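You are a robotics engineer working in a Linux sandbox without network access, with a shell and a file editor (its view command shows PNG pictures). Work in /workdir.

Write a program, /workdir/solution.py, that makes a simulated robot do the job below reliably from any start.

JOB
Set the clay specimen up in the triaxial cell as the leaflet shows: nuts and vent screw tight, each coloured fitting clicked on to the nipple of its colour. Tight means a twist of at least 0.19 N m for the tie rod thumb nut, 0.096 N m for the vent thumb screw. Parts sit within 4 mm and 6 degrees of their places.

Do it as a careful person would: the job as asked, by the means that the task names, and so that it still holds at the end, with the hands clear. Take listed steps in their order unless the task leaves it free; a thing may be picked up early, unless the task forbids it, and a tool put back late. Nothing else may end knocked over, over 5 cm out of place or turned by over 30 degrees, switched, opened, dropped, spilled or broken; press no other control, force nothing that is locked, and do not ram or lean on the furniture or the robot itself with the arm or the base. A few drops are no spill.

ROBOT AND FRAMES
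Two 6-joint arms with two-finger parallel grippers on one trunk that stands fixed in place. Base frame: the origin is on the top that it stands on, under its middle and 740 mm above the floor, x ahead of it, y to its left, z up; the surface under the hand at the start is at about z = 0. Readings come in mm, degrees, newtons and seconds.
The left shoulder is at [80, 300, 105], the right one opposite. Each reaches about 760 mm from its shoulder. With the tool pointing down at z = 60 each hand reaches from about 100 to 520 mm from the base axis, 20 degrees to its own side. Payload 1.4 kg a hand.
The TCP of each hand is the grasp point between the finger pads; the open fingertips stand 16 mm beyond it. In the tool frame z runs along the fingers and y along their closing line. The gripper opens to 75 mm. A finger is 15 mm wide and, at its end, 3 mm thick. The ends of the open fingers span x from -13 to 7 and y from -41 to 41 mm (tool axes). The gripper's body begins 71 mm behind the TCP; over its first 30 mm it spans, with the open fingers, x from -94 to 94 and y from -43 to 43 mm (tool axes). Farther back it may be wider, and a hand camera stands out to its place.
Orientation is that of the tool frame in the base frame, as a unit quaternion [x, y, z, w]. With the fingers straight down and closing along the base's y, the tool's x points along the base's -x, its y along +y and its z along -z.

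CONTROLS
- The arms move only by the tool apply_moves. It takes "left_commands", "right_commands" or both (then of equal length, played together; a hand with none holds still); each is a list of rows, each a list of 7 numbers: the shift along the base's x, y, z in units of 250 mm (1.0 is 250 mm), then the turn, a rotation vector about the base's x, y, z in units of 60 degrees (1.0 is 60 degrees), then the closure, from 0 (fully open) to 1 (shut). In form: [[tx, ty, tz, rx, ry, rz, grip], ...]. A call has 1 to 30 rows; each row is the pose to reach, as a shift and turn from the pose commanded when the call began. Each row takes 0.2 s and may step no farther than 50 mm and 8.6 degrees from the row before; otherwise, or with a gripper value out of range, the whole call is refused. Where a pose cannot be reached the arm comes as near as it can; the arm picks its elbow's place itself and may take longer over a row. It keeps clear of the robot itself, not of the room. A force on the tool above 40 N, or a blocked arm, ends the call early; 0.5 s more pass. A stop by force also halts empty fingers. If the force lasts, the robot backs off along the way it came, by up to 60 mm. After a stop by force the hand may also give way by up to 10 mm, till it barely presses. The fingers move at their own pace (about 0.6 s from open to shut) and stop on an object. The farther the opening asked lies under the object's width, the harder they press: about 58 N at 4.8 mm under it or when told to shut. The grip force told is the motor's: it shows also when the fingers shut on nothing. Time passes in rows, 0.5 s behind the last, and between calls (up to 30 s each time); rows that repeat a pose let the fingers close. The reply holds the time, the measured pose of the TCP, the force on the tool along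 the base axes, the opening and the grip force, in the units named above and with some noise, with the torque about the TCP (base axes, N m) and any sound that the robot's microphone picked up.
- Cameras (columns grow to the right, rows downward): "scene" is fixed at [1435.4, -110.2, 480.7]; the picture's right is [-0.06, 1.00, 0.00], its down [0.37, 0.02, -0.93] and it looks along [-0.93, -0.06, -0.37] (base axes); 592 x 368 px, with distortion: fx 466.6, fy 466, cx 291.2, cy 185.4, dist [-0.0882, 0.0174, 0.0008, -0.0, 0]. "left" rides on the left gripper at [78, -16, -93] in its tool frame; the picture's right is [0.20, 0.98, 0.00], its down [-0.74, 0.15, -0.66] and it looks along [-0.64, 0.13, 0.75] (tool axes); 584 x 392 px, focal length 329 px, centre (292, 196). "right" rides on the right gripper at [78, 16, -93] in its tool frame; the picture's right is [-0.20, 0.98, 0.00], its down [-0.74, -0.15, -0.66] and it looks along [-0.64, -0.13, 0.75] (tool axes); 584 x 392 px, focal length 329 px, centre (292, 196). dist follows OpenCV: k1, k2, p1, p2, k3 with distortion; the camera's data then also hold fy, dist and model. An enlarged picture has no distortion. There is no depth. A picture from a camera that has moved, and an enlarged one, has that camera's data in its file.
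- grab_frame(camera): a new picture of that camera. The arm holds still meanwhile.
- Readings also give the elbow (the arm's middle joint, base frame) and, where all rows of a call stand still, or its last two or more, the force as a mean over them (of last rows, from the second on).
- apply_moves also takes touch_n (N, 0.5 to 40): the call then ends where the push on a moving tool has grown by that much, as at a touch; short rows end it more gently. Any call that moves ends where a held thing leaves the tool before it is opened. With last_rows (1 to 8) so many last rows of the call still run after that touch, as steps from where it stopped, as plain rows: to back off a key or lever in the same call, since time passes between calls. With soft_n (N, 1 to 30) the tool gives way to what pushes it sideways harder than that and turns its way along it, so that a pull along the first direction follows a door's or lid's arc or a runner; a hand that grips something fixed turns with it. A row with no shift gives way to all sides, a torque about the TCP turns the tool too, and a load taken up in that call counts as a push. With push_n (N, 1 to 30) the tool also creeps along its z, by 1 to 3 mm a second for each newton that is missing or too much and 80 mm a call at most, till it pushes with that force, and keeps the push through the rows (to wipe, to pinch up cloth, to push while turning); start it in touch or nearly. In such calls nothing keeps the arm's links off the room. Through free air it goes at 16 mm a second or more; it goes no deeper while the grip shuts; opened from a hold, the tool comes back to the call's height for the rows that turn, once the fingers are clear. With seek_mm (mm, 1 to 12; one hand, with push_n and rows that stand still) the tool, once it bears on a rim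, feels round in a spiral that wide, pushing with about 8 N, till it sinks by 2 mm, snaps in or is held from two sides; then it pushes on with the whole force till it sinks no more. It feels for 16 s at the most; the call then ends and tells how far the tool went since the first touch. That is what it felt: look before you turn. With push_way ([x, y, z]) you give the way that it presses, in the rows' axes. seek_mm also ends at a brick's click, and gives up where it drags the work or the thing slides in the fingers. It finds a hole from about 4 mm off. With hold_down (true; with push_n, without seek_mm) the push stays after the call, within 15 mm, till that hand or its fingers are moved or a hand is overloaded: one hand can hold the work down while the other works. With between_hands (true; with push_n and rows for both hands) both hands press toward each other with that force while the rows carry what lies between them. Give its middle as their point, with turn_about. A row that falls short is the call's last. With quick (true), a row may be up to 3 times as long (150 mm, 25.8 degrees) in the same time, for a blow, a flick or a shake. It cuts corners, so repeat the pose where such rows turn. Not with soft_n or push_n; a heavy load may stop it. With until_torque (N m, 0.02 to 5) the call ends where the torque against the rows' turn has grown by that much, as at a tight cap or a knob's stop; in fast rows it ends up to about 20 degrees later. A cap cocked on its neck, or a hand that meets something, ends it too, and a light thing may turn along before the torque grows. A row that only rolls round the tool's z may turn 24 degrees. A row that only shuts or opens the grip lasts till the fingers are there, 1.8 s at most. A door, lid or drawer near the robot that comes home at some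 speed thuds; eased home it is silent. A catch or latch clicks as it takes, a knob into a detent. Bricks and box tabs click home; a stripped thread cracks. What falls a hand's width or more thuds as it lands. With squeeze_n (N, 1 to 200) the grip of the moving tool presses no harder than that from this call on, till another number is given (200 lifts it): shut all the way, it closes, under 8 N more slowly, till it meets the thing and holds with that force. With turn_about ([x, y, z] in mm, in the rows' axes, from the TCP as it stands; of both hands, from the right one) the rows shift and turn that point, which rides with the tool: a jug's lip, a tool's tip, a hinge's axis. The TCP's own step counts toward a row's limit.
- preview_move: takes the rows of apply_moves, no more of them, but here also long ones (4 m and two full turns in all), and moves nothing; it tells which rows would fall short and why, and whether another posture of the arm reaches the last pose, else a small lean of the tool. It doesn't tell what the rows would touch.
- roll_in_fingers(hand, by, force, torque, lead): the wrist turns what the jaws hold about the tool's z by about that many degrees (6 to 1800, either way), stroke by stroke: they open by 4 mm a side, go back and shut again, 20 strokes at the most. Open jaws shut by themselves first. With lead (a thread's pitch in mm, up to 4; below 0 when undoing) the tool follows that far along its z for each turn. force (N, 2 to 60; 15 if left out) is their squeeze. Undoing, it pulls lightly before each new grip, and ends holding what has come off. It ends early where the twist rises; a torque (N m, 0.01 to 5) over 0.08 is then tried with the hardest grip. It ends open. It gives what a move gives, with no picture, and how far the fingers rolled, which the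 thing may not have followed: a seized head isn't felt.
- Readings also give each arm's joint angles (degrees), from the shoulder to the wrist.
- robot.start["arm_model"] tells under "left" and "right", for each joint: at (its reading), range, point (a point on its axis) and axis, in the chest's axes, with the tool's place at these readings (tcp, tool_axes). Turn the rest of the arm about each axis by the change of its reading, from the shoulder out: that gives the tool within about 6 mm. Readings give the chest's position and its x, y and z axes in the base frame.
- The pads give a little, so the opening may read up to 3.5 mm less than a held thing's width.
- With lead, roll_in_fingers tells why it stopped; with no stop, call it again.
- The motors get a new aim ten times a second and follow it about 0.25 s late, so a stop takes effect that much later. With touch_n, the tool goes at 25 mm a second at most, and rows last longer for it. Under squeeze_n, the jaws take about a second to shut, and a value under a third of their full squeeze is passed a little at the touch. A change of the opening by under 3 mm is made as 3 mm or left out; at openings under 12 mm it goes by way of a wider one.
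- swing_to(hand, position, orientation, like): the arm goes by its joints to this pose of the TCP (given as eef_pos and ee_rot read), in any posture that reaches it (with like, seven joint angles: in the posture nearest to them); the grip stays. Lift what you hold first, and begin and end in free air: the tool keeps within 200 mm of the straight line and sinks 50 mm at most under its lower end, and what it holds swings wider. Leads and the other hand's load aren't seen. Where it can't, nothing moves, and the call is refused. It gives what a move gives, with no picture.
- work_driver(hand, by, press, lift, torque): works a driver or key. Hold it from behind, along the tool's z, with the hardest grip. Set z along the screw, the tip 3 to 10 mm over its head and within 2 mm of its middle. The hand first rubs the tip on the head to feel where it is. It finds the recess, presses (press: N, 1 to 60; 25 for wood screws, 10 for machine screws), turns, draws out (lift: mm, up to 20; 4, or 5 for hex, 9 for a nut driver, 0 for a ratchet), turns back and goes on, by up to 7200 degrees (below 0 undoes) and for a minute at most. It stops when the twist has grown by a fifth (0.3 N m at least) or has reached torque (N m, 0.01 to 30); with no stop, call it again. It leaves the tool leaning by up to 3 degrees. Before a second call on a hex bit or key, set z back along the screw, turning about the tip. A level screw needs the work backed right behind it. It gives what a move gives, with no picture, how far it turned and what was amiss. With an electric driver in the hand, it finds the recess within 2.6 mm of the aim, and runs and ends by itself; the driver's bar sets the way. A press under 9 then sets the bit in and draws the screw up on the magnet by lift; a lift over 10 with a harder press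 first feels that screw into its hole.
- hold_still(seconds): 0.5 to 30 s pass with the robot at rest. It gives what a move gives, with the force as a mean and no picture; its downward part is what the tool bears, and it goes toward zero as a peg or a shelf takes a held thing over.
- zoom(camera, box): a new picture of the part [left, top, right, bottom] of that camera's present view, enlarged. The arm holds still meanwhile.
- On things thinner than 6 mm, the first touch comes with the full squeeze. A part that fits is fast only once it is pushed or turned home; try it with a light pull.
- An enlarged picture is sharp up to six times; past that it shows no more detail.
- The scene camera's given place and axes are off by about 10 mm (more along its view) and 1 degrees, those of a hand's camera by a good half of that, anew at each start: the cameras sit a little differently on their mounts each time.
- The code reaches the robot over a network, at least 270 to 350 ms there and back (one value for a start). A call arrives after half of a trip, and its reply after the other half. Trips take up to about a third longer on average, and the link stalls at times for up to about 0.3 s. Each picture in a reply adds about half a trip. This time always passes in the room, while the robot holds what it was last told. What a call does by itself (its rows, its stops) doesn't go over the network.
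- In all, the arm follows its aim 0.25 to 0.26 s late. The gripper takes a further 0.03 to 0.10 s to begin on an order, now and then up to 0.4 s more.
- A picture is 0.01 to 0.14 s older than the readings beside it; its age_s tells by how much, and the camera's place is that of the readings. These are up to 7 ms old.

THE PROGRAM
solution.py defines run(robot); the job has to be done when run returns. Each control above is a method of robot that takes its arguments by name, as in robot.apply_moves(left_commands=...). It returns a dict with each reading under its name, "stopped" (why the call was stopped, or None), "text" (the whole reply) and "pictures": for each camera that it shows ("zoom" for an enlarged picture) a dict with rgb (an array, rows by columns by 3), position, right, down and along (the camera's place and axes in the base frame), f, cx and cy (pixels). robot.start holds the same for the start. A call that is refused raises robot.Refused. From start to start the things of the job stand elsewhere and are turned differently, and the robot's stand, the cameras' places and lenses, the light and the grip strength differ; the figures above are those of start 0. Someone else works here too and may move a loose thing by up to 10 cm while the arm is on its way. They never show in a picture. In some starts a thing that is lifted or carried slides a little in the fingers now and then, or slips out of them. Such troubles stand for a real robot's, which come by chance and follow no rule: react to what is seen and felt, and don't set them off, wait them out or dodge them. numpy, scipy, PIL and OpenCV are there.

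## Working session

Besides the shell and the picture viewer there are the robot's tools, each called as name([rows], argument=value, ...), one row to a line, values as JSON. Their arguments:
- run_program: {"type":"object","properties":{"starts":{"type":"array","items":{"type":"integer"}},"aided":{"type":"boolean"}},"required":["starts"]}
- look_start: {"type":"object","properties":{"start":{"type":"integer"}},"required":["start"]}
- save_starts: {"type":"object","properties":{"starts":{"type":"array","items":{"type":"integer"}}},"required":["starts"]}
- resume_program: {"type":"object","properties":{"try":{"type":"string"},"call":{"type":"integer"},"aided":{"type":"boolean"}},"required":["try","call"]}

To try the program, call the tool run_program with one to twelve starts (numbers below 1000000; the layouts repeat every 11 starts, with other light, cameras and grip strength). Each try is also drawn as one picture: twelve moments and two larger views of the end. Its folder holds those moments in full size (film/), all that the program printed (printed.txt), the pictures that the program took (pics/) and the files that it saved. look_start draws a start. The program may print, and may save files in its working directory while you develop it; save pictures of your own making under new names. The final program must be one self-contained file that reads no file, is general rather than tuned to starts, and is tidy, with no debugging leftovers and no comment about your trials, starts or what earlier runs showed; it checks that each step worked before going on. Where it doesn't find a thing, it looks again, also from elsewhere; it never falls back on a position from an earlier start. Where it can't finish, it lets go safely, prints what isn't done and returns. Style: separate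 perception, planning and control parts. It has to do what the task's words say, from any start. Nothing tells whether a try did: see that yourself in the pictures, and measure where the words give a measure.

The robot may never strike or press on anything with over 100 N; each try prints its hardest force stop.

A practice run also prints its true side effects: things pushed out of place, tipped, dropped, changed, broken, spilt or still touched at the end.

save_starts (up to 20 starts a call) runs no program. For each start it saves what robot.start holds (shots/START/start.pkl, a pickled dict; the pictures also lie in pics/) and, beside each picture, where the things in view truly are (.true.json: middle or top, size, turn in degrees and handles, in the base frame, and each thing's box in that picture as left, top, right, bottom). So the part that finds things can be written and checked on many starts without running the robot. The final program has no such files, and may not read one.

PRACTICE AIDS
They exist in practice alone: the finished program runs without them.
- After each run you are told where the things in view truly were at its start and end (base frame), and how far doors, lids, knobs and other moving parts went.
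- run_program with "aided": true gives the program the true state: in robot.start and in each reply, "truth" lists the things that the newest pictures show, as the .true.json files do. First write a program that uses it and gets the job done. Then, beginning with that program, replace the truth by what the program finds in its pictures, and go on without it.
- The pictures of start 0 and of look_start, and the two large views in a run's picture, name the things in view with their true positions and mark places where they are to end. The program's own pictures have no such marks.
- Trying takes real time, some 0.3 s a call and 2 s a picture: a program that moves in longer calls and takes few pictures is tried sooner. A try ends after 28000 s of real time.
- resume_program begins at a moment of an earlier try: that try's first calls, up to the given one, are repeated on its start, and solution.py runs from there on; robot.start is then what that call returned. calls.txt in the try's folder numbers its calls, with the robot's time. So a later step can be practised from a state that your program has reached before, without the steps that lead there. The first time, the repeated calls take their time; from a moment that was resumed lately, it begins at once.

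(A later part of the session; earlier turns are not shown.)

```bash
cd /workdir; wc -l src/*; cat dev/tracer.py; cat dev/ch1.py; cat dev/launch.py
```

```text
   319 src/a_geometry.py
   150 src/b_parts.py
   424 src/d_fit.py
   195 src/d_sight.py
    89 src/e_kin.py
   134 src/f_hand.py
   127 src/g_plan.py
   325 src/g_tasks.py
   223 src/h_arm.py
   275 src/i_skills.py
   325 src/j_job.py
  2586 total
"""dev only: logs a run to /workdir/logs/<run>/ ; mode by start number"""
import fcntl,os,sys,re,time,pickle,traceback,io
import sol
from sol import *
np.set_printoptions(precision=1,suppress=True,linewidth=250)
RUN=os.path.basename(os.getcwd()); START=int(RUN.split('start')[-1]) if 'start' in RUN else 0
D='/workdir/logs/'+RUN; LOG=None; J=None; R=None; N=0
def log(*a):
    LOG.write(' '.join(map(str,a))+'\n'); LOG.flush()
class Proxy:
    def __init__(s,r): s.r,s.start,s.Refused,s.n,s.clock,s.pics,s.truth,s.last=r,r.start,r.Refused,0,0,[],None,None
    def __getattr__(s,name):
        f=getattr(s.r,name)
        def g(**k):
            try: rep=f(**k)
            except s.Refused as e: log('  REFUSED',name,e); raise
            s.n+=1; s.clock=rep.get('clock',s.clock)
            if rep.get('truth') and k.get('camera')=='scene': s.truth=rep['truth']
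            if name in('zoom','grab_frame'): s.pics.append((s.n,{c:{a:b for a,b in p.items() if a!='rgb'} for c,p in rep['pictures'].items()}))
            else:
                s.last=rep
                odd=[l for l in rep.get('text','').splitlines() if not l.startswith(('left_','right_','chest','clock','stops so','truth')) and l.strip()]
                if odd or rep.get('stopped'): log(f'  call{s.n} t{s.clock:.0f}',rep.get('stopped') or '',' | '.join(odd)[:260])
            return rep
        return g
class Pk(pickle.Pickler):
    def persistent_id(s,o):
        if o is R: return('robot',)
        if isinstance(o,Shape): return SID.get(id(o))
        if isinstance(o,np.ndarray) and o.ndim==3 and o.size>1e5: return('img',o.shape)
SID={id(v):(n,k) for n in('SHAPES','FINGERS','PALMS') for k,v in getattr(sol,n).items()}; SID.update({id(v):('LINKS',k) for k,v in enumerate(LINKS)})
def state(args):
    b=io.BytesIO(); Pk(b).dump((J,args)); return b.getvalue()
TN={'base':'cell base','disc':'disc','specimen':'specimen','pad':'pad','chamber':'chamber','head':'head','ram':'ram','nut':'nut','vent screw':'vent','red':'coupler','blue':'coupler','yellow':'sensor'}
def err(b):
    if not R.truth or b.name not in TN: return ''
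    c=[np.array(t['centre'],float) for t in R.truth if TN[b.name] in t['name']]
    h=[t['size'][2] for t in R.truth if TN[b.name] in t['name']]
    if not c: return ''
    p=b.pose((0,-27.5*(b.name=='base'),0)); e=min((p+b.pose.axis*z/2-x for x,z in zip(c,h)),key=norm)
    return f'E{e}'
def six(a,b):
    return f'{b.pos-a.pos}{turn_of(b.rot@a.rot.T)/DEG}'
MER=[]
bf=Sight.best_fit
def best_fit(*a):
    m=bf(*a); MER.append(m); return m
Sight.best_fit=staticmethod(best_fit)
DEPTH=0
def seeing(name):
    f=getattr(Sight,name)
    def g(s,*a,**k):
        global N,DEPTH
        if DEPTH: return f(s,*a,**k)
        N+=1; st=state((name,a,k)); R.pics.clear(); MER.clear(); arm=a[0] if a else None
        tgt=a[3] if name=='look' and len(a)>3 else a[1] if name=='search' else None
        before={x:x.pose for x in s.bodies}; h0=arm and arm.pose; g0=arm and arm.load and arm.held; t=time.process_time(); DEPTH+=1
        lock=open(f'/workdir/logs/lock{os.getpid()%3}','w')
        if name in('survey','search'): fcntl.flock(lock,fcntl.LOCK_EX)
        try: r=f(s,*a,**k)
        finally: lock.close(); DEPTH-=1; pickle.dump((st,list(R.pics)),open(f'{D}/{N}.pkl','wb'))
        o=f'  {name}#{N} c{R.n} {r if isinstance(r,(bool,np.bool_)) else ""} {np.round(MER,2).tolist()} {time.process_time()-t:.0f}s'
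        if name in('look','place_hand'): o+=' hand'+six(h0,arm.pose)
        if arm and arm.load: o+=f' grasp{arm.pose.rot@(arm.held.pos-g0.pos)}{arm.pose.rot@turn_of(arm.held.rot@g0.rot.T)/DEG}'+(err(arm.load) if name=='look' else '')
        if tgt: o+=f' {tgt.name}{tgt.pose.pos-before[tgt].pos}{wrap(tgt.pose.yaw-before[tgt].yaw)/DEG:.0f}'+err(tgt)
        if name=='survey': o+=' doubtful '+str([b.name for b in r])+' '+' '.join(b.name+err(b) for b in s.bodies if b.parent is None and b.name in TN)
        log(o); return r
    setattr(Sight,name,g)
for n in('look','in_hand','place_hand','search','survey'): seeing(n)
def after(cls,name,show):
    raw=cls.__dict__[name]; f=getattr(cls,name)
    def g(*a,**k):
        r=f(*a,**k); o=show(a,r)
        if o: log('  '+o)
        return r
    setattr(cls,name,staticmethod(g) if isinstance(raw,staticmethod) else g)
def gs(r): return 'NONE' if r[1] is None else f'{r[0]:.2f} az{r[1].azimuth:.0f} t{r[1].tilt}'
def force(arm): return np.array(R.last.get(arm.side+'_ft_force'))
TR=[]
def tr():
    o=' '.join(TR); TR.clear(); return o
def miss(arm):
    w=arm.model.chain(arm.wanted)[0]; return -arm.miss(w)
after(Arm,'steer',lambda a,r:TR.append('%.1f,%.1f,%.1f'%tuple(miss(a[0]))))
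after(Arm,'settle',lambda a,r:f'settle {r:.1f} '+tr()[-60:])
after(Arm,'grip',lambda a,r:a[1]==0 and f'shut {a[0].opening:.1f} miss{miss(a[0])} F{R.last[a[0].side+"_gripper_force"]}')
after(Arm,'press',lambda a,r:f'press {a[2]} miss{miss(a[0])} F{force(a[0])} '+tr())
after(Sight,'learn_arm',lambda a,r:f'learnt {r} elbow {a[1].model.elbow_limit:.0f}')
after(Skills,'close_on',lambda a,r:f'close_on {a[2].body.name} az{a[2].azimuth:.0f} t{a[2].tilt} {r}')
after(Skills,'insert',lambda a,r:'insert '+tr())
after(Skills,'feel_for_hole',lambda a,r:f'FEEL {r} miss{miss(a[0])} after '+tr())
after(Skills,'descend',lambda a,r:'descend '+tr())
after(Skills,'stack',lambda a,r:'left '+tr())
after(Skills,'release',lambda a,r:f'released {r.name} at {r.pose.pos} off{r.pose.pos-a[1].pose.pos} t{R.clock:.0f}')
after(Skills,'travel',lambda a,r:f'at {a[1].side[0]}{a[1].pose.pos} miss{miss(a[1])} c{R.n} w{a[1].opening:.1f} '+tr())
after(Skills,'gauge',lambda a,r:f'z {a[2].pose.pos[2]:.2f}')
after(Skills,'swing',lambda a,r:None)
after(Planner,'slide',lambda a,r:'slide '+gs(r)+(f' {a[2].pose.pos[:2]},{a[2].pose.yaw/DEG:.0f}->{r[2].pos[:2]},{r[2].yaw/DEG:.0f}' if r[2] else ''))
after(Planner,'arc',lambda a,r:f'arc {r and tuple(map(int,r))}')
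g0_=Arm.grip
def grip(s,o,*a,**k):
    if sys._getframe(1).f_code.co_name=='tighten' and o: log(f'  twist {s.torque} miss{miss(s)}')
    return g0_(s,o,*a,**k)
Arm.grip=grip
def carry_out(s,step,*a):
    def f(*a):
        log(f'## {step.__name__}{a} try{s.failures} t{R.clock:.0f} c{R.n} real{time.time()-T0:.0f}')
        open(f'{D}/step{R.n}.pkl','wb').write(state(None))
        try: return step(*a)
        except Trouble as e: log('  !!!',e,'>'.join(f.name for f in traceback.extract_tb(e.__traceback__)[1:] if f.name!='g'),tr()); raise
    return co(s,f,*a)
co=Job.carry_out; Job.carry_out=carry_out
ini=Job.__init__
def init(s,r):
    global J
    ini(s,r); J=s
Job.__init__=init
def run(robot,choose=None):
    global LOG,R,T0
    os.makedirs(D,exist_ok=True); LOG=open(D+'/log.txt','w'); R=Proxy(robot); T0=time.time()
    if choose:
        st=Job.steps; Job.steps=lambda s:choose(s,st(s),START)
    try: sol.run(R)
    except Exception: log(traceback.format_exc()); print('crash')
    log(f'## end t{R.clock:.0f} c{R.n} real{time.time()-T0:.0f} cpu{time.process_time():.0f}')
def choose(job,steps,start):
    names=[s[0] for s in steps]; m=start//110
    if m==0: return steps[:names.index('setting the chamber aside')]
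    if m==1: return steps[:1]+steps[4:names.index('the chamber')]
    if m==2: return steps[:1]+steps[names.index('the chamber'):]
    return steps
"""python3 launch.py [choose-file]: freezes sol.py + tracer.py and writes solution.py"""
import sys,os,shutil,time,subprocess
subprocess.run(['python3','/workdir/dev/build.py'])
d='/workdir/dev/frozen/'+time.strftime('%d%H%M%S'); os.makedirs(d)
for f in('sol.py','tracer.py'): shutil.copy('/workdir/dev/'+f,d)
ch=open(sys.argv[1]).read() if len(sys.argv)>1 else 'choose=None\n'
open('/workdir/solution.py','w').write(f"import os; os.environ['OMP_NUM_THREADS']='1'\nimport sys; sys.path.insert(0,'{d}')\nimport tracer\nfrom sol import *\n{ch}\ndef run(robot): tracer.run(robot,choose)\n")
subprocess.run(['python3','-c','import solution'],cwd='/workdir'); print(d)
```

```bash
cd /workdir; cat src/h_arm.py src/i_skills.py
```

```text
# =====================================================================================
# Control: one arm
# =====================================================================================
class Stopped(Trouble):
    """The robot ended a move early."""


class Slipped(Trouble):
    """The part has left the fingers."""


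class Arm:
    """Moves one arm to true poses and keeps the frames of its links and hand up to date.

    The joints are springs, so a force is made by aiming past the wanted posture.
    """
    PLAY = np.array([0.13, 0.05, 0.05, 0.05, 0.05, 0.05])
    STIFFNESS = np.array([80.0, 80, 80, 10, 10, 10]) * DEG
    FRICTION = np.array([0.15, 0.4, 0.15, 0.25, 0.25, 0.15])
    RELUCTANCE = np.array([1.0, 2.0, 1.3, 0.35, 0.35, 0.2])

    def __init__(self, robot, side):
        self.robot, self.side = robot, side
        self.model = ArmModel(side)
        self.hand = Frame(Pose())
        self.camera, self.grasp = Frame(camera_mount(side), self.hand), Frame(Pose(), self.hand)
        self.fingers = [Body('finger', FINGERS[sign], Pose(), self.hand) for sign in FINGERS]
        self.palm = Body('palm', PALMS[side], Pose(), self.hand)
        self.links = [Body('link', shape, Pose()) for shape in LINKS]
        self.load, self.width, self.weight = None, 0.0, 0.0
        self.push, self.bias, self.slack = np.zeros(6), np.zeros(6), np.zeros(6)
        self.closure, self.joints, self.heard = 0.0, None, ''
        self.note(robot.start)
        self.aim, self.wanted, self.in_step = self.joints, self.posture, False

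    def note(self, reply):
        """Takes in the readings of a reply."""
        def value(name):
            return np.array(reply[f'{self.side}_{name}'], float)

        self.read = Pose(Rotation.from_quat(value('ee_rot')).as_matrix(), value('eef_pos'))
        joints = np.delete(value('joint angles'), 2)
        rough = tool_pose(self.side, joints)
        slopes = tool_slopes(self.side, joints) / ArmModel.UNITS[:, None]
        miss = np.r_[self.read.pos - rough.pos, turn_of(self.read.rot @ rough.rot.T) / DEG]
        joints += np.linalg.solve(slopes.T @ slopes + np.eye(6), slopes.T @ miss)
        if self.joints is not None:
            self.slack = np.clip(self.slack + (joints - self.joints) / self.PLAY, -1, 1)
        self.joints, self.text = joints, reply.get('text', '')
        self.heard += ''.join(line for line in self.text.splitlines() if line.startswith('heard'))
        self.torque, self.opening = value('ft_torque'), float(value('gripper_width'))
        for finger, sign in zip(self.fingers, FINGERS):
            finger.local = Pose(None, (0, sign * self.opening / 2, 0))
        self.locate()

    def locate(self):
        self.factors = self.model.factors(self.joints, self.slack, self.weight, self.push)
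        self.posture = self.model.true_joints(self.joints, self.factors)
        self.hand.local, points, _ = self.model.chain(self.posture)
        for link, start, end in zip(self.links, points[1:], points[2:]):
            link.local = Pose(rot_of(turn_between(UP, end - start)), start)

    def forget(self):
        """Drops the last picture's correction of the hand's frame."""
        self.model.trim = Pose()
        self.locate()

    def believe(self):
        """Keeps the correction that a fit made to the hand's frame, for the moves nearby."""
        self.model.trim = Pose()
        self.model.trim = self.model.chain(self.posture)[0].inverse() @ self.pose

    @property
    def pose(self):
        return self.hand.local

    @property
    def held(self):
        """The load's pose in the tool's frame."""
        return self.grasp.local @ self.load.local

    @property
    def point(self):
        """The load's foot, or else the pads' lower corner, in the tool's frame."""
        return self.held(HOLDS[self.load.name].at) if self.load else CORNER

    def call(self, control, **arguments):
        try:
            reply = control(**arguments)
        except self.robot.Refused as refusal:
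            raise Trouble(f'the robot refused a move ({refusal})') from refusal
        self.note(reply)
        return reply

    def play(self, aims, closures=None, **options):
        """Plays joint aims as rows."""
        closures = [self.closure] * len(aims) if closures is None else closures
        for first in range(0, len(aims), 30):
            start, rows = tool_pose(self.side, self.aim), []
            for joints, self.closure in zip(aims[first:first + 30], closures[first:]):
                pose = tool_pose(self.side, joints)
                rows.append([*((pose.pos - start.pos) / 250), *(turn_of(pose.rot @ start.rot.T) / (60 * DEG)),
                             self.closure])
            reply = self.call(self.robot.apply_moves, **{self.side + '_commands': rows}, **options)
            self.aim = joints
            stopped = reply.get('stopped') or 'out of reach' in self.text and 'a pose was out of reach'
            if stopped:
                self.aim, self.wanted, self.in_step = self.joints, self.posture, False
                self.push, self.bias = np.zeros(6), np.zeros(6)
                self.pause(1.0)
                raise Stopped(stopped)
            self.feel_load()

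    def pause(self, seconds):
        self.call(self.robot.hold_still, seconds=seconds)
        self.feel_load()

    def feel_load(self):
        if self.load and self.opening < self.width - min(3, self.width / 2):
            raise Slipped(f'the {self.part_with(None).name} slipped out of the fingers')

    def paced(self, aims, pace):
        """Rows about `pace` millimetres apart that lead from the present aim through the given ones."""
        way = [self.aim]
        for joints in aims:
            way += list(np.linspace(way[-1], joints, 2 + int(np.abs(joints - way[-1]).max() / 1.5))[1:])
        poses = [tool_pose(self.side, joints) for joints in way]
        marks = np.cumsum([0] + [max(distance, 5.5 * angle) + 1e-9 for distance, angle in map(apart, poses, poses[1:])])
        places = np.linspace(0, marks[-1], 2 + int(marks[-1] / pace))[1:]
        return list(np.transpose([np.interp(places, marks, column) for column in np.transpose(way)]))

    def resync(self):
        """After a stop the robot's aim is unknown; a swing in free air sets it anew."""
        if not self.in_step:
            pose = tool_pose(self.side, self.joints)
            self.aim, self.in_step = self.joints, True
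            self.call(self.robot.swing_to, hand=self.side, position=pose.pos.tolist(),
                      orientation=Rotation.from_matrix(pose.rot).as_quat().tolist(),
                      like=np.insert(self.joints, 2, 0).tolist())

    def aim_for(self, posture):
        """The aim at which the arm stands in a true posture, bearing its load and its push."""
        middle = self.held(self.load.shape.middle) if self.load else CORNER
        burden = levers(self.side, posture, middle)[:, 2] * 9.81 * self.weight
        return self.model.reading(posture, self.weight, self.push) + (burden + self.push) / self.STIFFNESS + self.bias

    def postures(self, poses):
        found = [self.model.solve(pose) for pose in poses]
        if min(map(self.model.room, found)) < -6:
            raise Trouble(f'the {self.side} arm does not reach that far')
        return found

    def follow(self, postures, pace, hold=0):
        """Goes through true postures, ending a little past the last to make up for friction."""
        self.bias, self.push, self.wanted = np.zeros(6), np.zeros(6), postures[-1]
        aims = [self.aim_for(posture) for posture in postures]
        self.bias = self.FRICTION * np.clip(aims[-1] - (aims[-2] if len(aims) > 1 else self.aim), -1, 1)
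        rows = self.paced(aims[:-1] + [aims[-1] + self.bias], pace)
        self.play(rows + rows[-1:] * hold)

    def line(self, pose, pace=12.0, hold=0):
        """Moves the tool in a straight line."""
        distance, angle = apart(self.pose, pose)
        shares = np.linspace(0, 1, 2 + int(max(distance, 5 * angle) / 10))[1:]
        self.follow(self.postures([between(self.pose, pose, share) for share in shares]), pace, hold)

    def steer(self, pose, height=0.4, lever=(8, 8, 3), point=None):
        """One step to a pose, leaning against the error that friction left in the last step.

        An error in height counts `height` times, and a turn by its `lever` in millimetres.
        """
        point = self.point if point is None else point
        wanted, weights = self.model.chain(self.wanted)[0], np.r_[1, 1, height, lever]
        miss = weights * np.r_[wanted(point) - self.pose(point), turn_of(wanted.rot @ self.pose.rot.T)]
        slopes = weights[:, None] * tool_slopes(self.side, self.posture, point)
        step = np.linalg.solve(slopes.T @ slopes + np.diag(self.RELUCTANCE ** 2), slopes.T @ miss)
        self.bias, self.wanted = np.clip(self.bias + 0.6 * step, -2, 2), self.postures([pose])[0]
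        self.play(self.paced([self.aim_for(self.wanted)], 10))

    def miss(self, pose):
        return pose(self.point) - self.pose(self.point)

    def settle(self, pose, within=0.8, tries=5, **weights):
        """Steers to a pose a few millimetres off and tells how far from it the arm stays."""
        for _ in range(tries):
            if norm(self.miss(pose) * (1, 1, 0.6)) < within:
                break
            self.steer(pose, **weights)
        return norm(self.miss(pose))

    def pressing(self, pose, force):
        """The aim at which the tool, if it is held up in this pose, presses down with this force."""
        self.wanted = self.postures([pose])[0]
        self.push = -force * levers(self.side, self.wanted, self.point)[:, 2]
        return self.aim_for(self.wanted)

    def press(self, pose, force, hold=1):
        self.bias = np.zeros(6)
        rows = self.paced([self.pressing(pose, force)], 12)
        self.play(rows + rows[-1:] * hold)

    def grip(self, opening, squeeze=FULL_SQUEEZE, hold=3):
        self.closure = closure_for(opening)
        self.play([self.aim] * hold, squeeze_n=squeeze)

    def take(self, body, point):
        """Notes that the fingers have shut on a body at this point."""
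        self.grasp.place(upright(point, bearing(ahead(self.pose))))
        body.attach(self.grasp)
        self.grasp.local.pos[1] = 0
        self.load, self.width, self.weight = body, self.opening, HOLDS[body.name].weight

    def part_with(self, parent):
        """Notes that the load now rests on a body, or on the table."""
        body, self.load, self.weight = self.load, None, 0.0
        body.attach(parent)
        return body


def closure_for(opening):
    return float(np.clip(1 - opening / FULL_OPENING, 0, 1))


# =====================================================================================
# Control: picking, placing, fitting and screwing
# =====================================================================================
class Skills:
    """What the two arms can do, by the planner's choices and checked by sight and touch."""

    def __init__(self, robot):
        self.left, self.right = Arm(robot, 'left'), Arm(robot, 'right')
        self.sight = Sight(robot)
        self.plan = Planner(self.sight.bodies, (self.left, self.right))
        self.eye = None  # the left arm, while its camera watches the cell from the side

    def travel(self, arm, goal, margin=16, pace=36):
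        """Takes an arm to a posture, round the things and the other arm."""
        for _ in range(3):
            if self.plan.surroundings(arm).gap(arm.posture, 5) < 4:
                arm.line(raised(arm.pose, 5, 14))
        arm.forget()
        route, other = self.plan.route(arm, goal, margin), self.left if arm is self.right else self.right
        if route is None and np.abs(other.posture - self.plan.aside(other)).max() > 5:
            self.stand_aside(other)
            route = self.plan.route(arm, goal, margin)
        if route is None:
            raise Trouble(f'there is no free way for the {arm.side} arm')
        self.eye = None if arm is self.eye else self.eye
        arm.resync()
        arm.follow(route, pace - 20 * arm.weight, hold=1)

    def go(self, arm, pose):
        arm.forget()
        self.travel(arm, arm.postures([pose])[0])

    def stand_aside(self, arm):
        self.travel(arm, self.plan.aside(arm), 30, 42)

    def watch(self, point):
        """Has the left hand's camera watch a point from the side, where it can."""
        posture = None if self.eye else self.plan.side_view(self.left, point)
        if posture is not None:
            self.left.grip(FULL_OPENING, hold=1)
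            self.travel(self.left, posture, 25)
            self.left.pause(1.5)
            self.sight.place_hand(self.left)
            self.eye = self.left

    def look(self, arm, point, half, target=None, doubt=STANDING):
        arm.pause(0.7)
        watched = self.eye and self.eye is not arm and point[2] > 150
        return self.sight.look(arm, point, half, target, doubt, self.eye if watched else None)

    def find_again(self, arm, body):
        """Looks for a body from one viewpoint after another, first nearby and then all over the table."""
        last, base = body.pose.pos * (1, 1, 0), self.plan.named('base').pose.pos
        if arm.load is None:
            arm.grip(FULL_OPENING, hold=1)
        for point, turn, reach in ((last, 0, 130), (last, 50, 170), (last, -50, 170), (base, 0, None), (base, 50, None)):
            for posture in self.plan.viewpoints(arm, point, (turn, turn / 2), (0,))[:1]:
                self.travel(arm, posture, 25)
            arm.pause(0.7)
            if self.sight.search(arm, body, reach):
                return
        raise Trouble(f'the {body.name} is not to be seen standing anywhere')

    def fetch(self, arm, body, choose):
        """Picks a body up by the grip that `choose` plans, and gives the goal that was planned with it."""
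        for attempt in range(4):
            if attempt:
                self.find_again(arm, body)
            _, grip, goal = choose()
            if grip and self.close_on(arm, grip):
                if HOLDS[body.name].lift:
                    arm.line(raised(arm.pose, 0, HOLDS[body.name].lift), 10, hold=1)
                    self.sight.in_hand(arm)
                return goal
        raise Trouble(f'the {body.name} could not be gripped')

    def close_on(self, arm, grip):
        body, hold = grip.body, HOLDS[grip.body.name]
        arm.grip(hold.opening, hold=2)
        self.go(arm, grip.tool(1))
        doubt = STANDING + spread(0, (0, 0, 1.5 * body.shape.turns))
        point = grip.point if body.shape.extent > 75 else body.middle
        if not self.look(arm, point, np.clip(body.shape.extent + 25, 45, 90), body, doubt):
            return False
        arm.follow(arm.postures([grip.tool(share) for share in (0.9, 0.7, 0.5, 0.3, 0.1)]), 8)
        if arm.settle(grip.tool()) < 4:
            arm.grip(0, hold.squeeze, hold=6)
            if max(hold.width - 4.5, 1.2) < arm.opening < hold.width + 2:
                arm.take(body, grip.point)
                return True
            arm.grip(hold.opening)
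        arm.line(grip.tool(1))
        return False

    def way_to(self, arm, seat):
        """A function that gives the tool's pose with the load a given way above and before its seat."""
        azimuth = self.plan.azimuth(arm, seat)
        return lambda up, back=0.0: seat.tool(arm.held, azimuth, back, up)

    def lower(self, arm, tool, force=2.0):
        """Sets the load down from a few millimetres up, and takes its weight off the arm."""
        arm.line(tool(7), 6)
        arm.settle(tool(6))
        for up in np.arange(4.5, -3, -1.5):
            arm.steer(tool(up), 0.4 * (up > 2))
        self.bear_down(arm, tool, force)

    @staticmethod
    def bear_down(arm, tool, force, within=4.0):
        arm.press(tool(0), force)
        if arm.miss(tool(0))[2] < -within:
            raise Trouble(f'the {arm.load.name} does not go down on its seat')
        arm.weight = 0.0
        arm.press(tool(0), 0)

    @staticmethod
    def release(arm, seat, spread_by=12.0):
        """Opens the fingers from a load that is on its seat."""
        arm.grip(arm.width + spread_by)
        body = arm.part_with(seat.parent)
        body.place(upright((*body.pose.pos[:2], seat.pose.pos[2]), body.pose.yaw))
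        return body

    @staticmethod
    def rise_from(arm, body):
        arm.line(raised(arm.pose, 0, body.shape.bounds[1][2] - HOLDS[body.name].low + 20), 10)

    def stand(self, arm, seat):
        """Stands the load on the table."""
        tool = self.way_to(arm, seat)
        self.go(arm, tool(24))
        self.sight.in_hand(arm)
        self.lower(arm, tool)
        self.rise_from(arm, self.release(arm, seat, 18))

    def stack(self, arm, seat):
        """Takes the load in between two rods, sets it down and draws the hand out again."""
        tool, rails = self.way_to(arm, seat), np.array([-60.0, 0, -60])
        self.go(arm, tool(11, 85))
        self.sight.in_hand(arm)
        arm.settle(tool(10, 85), 1.5)
        self.insist(self.look(arm, seat.pose.pos - 45 * ahead(arm.pose), 95), 'the cell')
        for back in (85, 85, *range(80, -1, -8)):
            arm.steer(tool(10, back), point=rails)
        self.insist(self.look(arm, seat.pose.pos + 10 * UP, 60), 'the cell')
        self.lower(arm, tool)
        start = arm.pose
        self.release(arm, seat, HOLDS[arm.load.name].width + 2.5 - arm.width)
        for back, up in ((2, 3), (5, 6), (9, 9), (15, 12), (22, 15), (30, 18), (40, 18), (50, 18)):
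            arm.steer(raised(start, back, up))
        arm.line(raised(start, 105, 22))

    def insert(self, arm, seat, tool, mouth, half=45, lever=(8, 8, 3)):
        """Starts the load on to or into its counterpart, which it meets `mouth` over the seat."""
        def sunk():
            return arm.miss(tool(mouth))[2] > 2.2

        for _ in range(4):
            for up in (10, 8, 8):
                arm.steer(tool(mouth + up), lever=lever)
            self.insist(self.look(arm, seat.pose.pos + (mouth + 5) * UP, half), 'the cell')
            for up in (7, 6, 5, 4, 3, 2, 1, 0, -1, -2, -3, -4.5, -6):
                arm.steer(tool(mouth + up), 0.4 * (up > 1), lever)
                if up < -2 and sunk():
                    return
            if self.feel_for_hole(arm, tool(mouth), sunk, 0.8 if seat.keyed else 6):
                return
            arm.line(tool(mouth + 12), 6)
        raise Trouble(f'the {arm.load.name} does not go on')

    @staticmethod
    def feel_for_hole(arm, pose, sunk, twist):
        """Rubs the load round in widening circles, turning it to and fro, till it sinks."""
        for radius in (0, 1.5, 2.5, 3.5, 4.5):
            arm.play([arm.pressing(pose.turned(twist * DEG * np.sin(3 * angle) * UP, pose(arm.point))
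                                   .shifted(radius * heading(angle)), 2.0) for angle in np.linspace(0, 2 * np.pi, 19)])
            if sunk():
                return True
        return False

    @staticmethod
    def descend(arm, tool, to, step=6.0, lever=(8, 8, 3)):
        """Slides the load down along what guides it."""
        arm.push, start = np.zeros(6), -arm.miss(tool(0))[2]
        for up in np.linspace(start, to, 2 + int(abs(start - to) / step))[1:]:
            arm.steer(tool(up), 0, lever)

    @staticmethod
    def click(arm, tool):
        """Presses the load home with harder and harder pushes, and tries it with a light pull."""
        arm.heard = ''
        for force in (16, 21, 26, 31, 37, 44):
            arm.press(tool(2), 10)
            light, rows = (arm.aim, arm.push), arm.paced([arm.pressing(tool(2), force)], 25)
            arm.push = light[1]
            with suppress(Stopped):
                arm.play(rows + rows[-1:] * 2 + rows[-2::-1] + [light[0]])
            if 'snap' in arm.heard or 'click' in arm.heard:
                break
        arm.press(tool(0), 0)
        arm.press(tool(0), -2.5, hold=2)
        risen = -arm.miss(tool(0))[2]
        arm.press(tool(0), 0)
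        if risen > 4.5:
            raise Trouble(f'the {arm.load.name} fitting does not click on')

    @staticmethod
    def swing(arm, body, tilt, start, end, step, force=0.0):
        """Aims that turn the hand about a screw's axis from one azimuth to another."""
        corner = body.pose.pos + HOLDS[body.name].low * UP
        azimuths = np.linspace(start, end, 1 + int(np.ceil(abs(end - start) / step)))[1:]
        arm.bias = np.zeros(6)
        return [arm.pressing(tool_at(corner, azimuth, tilt), force) for azimuth in azimuths]

    def straddle(self, arm, body):
        """Brings the open fingers round a screw, at the start of its widest stroke, which it gives."""
        arc = self.plan.arc(arm, body)
        if arc is None:
            raise Trouble(f'there is no room to turn the {body.name}')
        grip = Grip(body, arc[2], arc[0])
        arm.grip(HOLDS[body.name].width + 13, hold=2)
        self.go(arm, grip.tool(0.8))
        self.gauge(arm, body)
        arm.follow(arm.postures([grip.tool(share) for share in (0.7, 0.5, 0.3, 0.1)]), 8)
        arm.settle(grip.tool(), 1.2)
        return arc

    def gauge(self, arm, body):
        self.insist(self.look(arm, body.middle, 45, body, spread((0.3, 0.3, 1.5), 0)), f'the {body.name}')

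    def run_down(self, arm, body, seat, pitch, leave):
        """Turns a screw down, stroke by stroke, till it is `leave` millimetres from its seat; gives the stroke."""
        tilt, low, high = arc = self.straddle(arm, body)
        width, drop = HOLDS[body.name].width, pitch * (high - low) / 360
        pinch, stalls = 2.8, 0
        while stalls < 4:
            height = body.pose.pos[2] - seat.pose.pos[2]
            strokes = min(4, int((height - leave) / drop + 0.5))
            if strokes < 1:
                return arc
            for count in (min(strokes, 2), strokes - 2):
                turn, back = (self.swing(arm, body, tilt, *ends, 22) for ends in ((high, low), (low, high)))
                rows = back[-1:] + turn + turn[-1:] * 2 + back + back[-1:]
                closures = [closure_for(width - pinch)] * (len(turn) + 2) + [closure_for(width + 13)] * (len(back) + 2)
                arm.play(rows * count, closures * count, quick=True)
                body.local = body.local.shifted(-max(count, 0) * drop * UP)
            self.gauge(arm, body)
            if height - (body.pose.pos[2] - seat.pose.pos[2]) < 0.3 * strokes * drop:
                if height < 1.2:
                    return arc
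                pinch, stalls = pinch + 0.6, stalls + 1
        raise Trouble(f'the {body.name} does not run down its thread')

    def tighten(self, arm, body, arc, twist, squeeze):
        """Turns a screw that the open fingers are round till they slip on it with at least this twist."""
        tilt, low, high = arc
        low = max(low, high - 80)
        for _ in range(14):
            arm.grip(0, squeeze, hold=5)
            rows = self.swing(arm, body, tilt, high, low, 6)
            arm.play(rows + rows[-1:])
            felt = abs(arm.torque[2])
            arm.grip(HOLDS[body.name].width + 13, hold=2)
            if felt > twist:
                return
            squeeze *= 1.25 if felt > 0.6 * twist else 1
            arm.play(self.swing(arm, body, tilt, low, high, 7.5))
        raise Trouble(f'the {body.name} does not get tight')

    @staticmethod
    def insist(seen, what):
        if not seen:
            raise Trouble(f'{what} is not seen where it should be')
```

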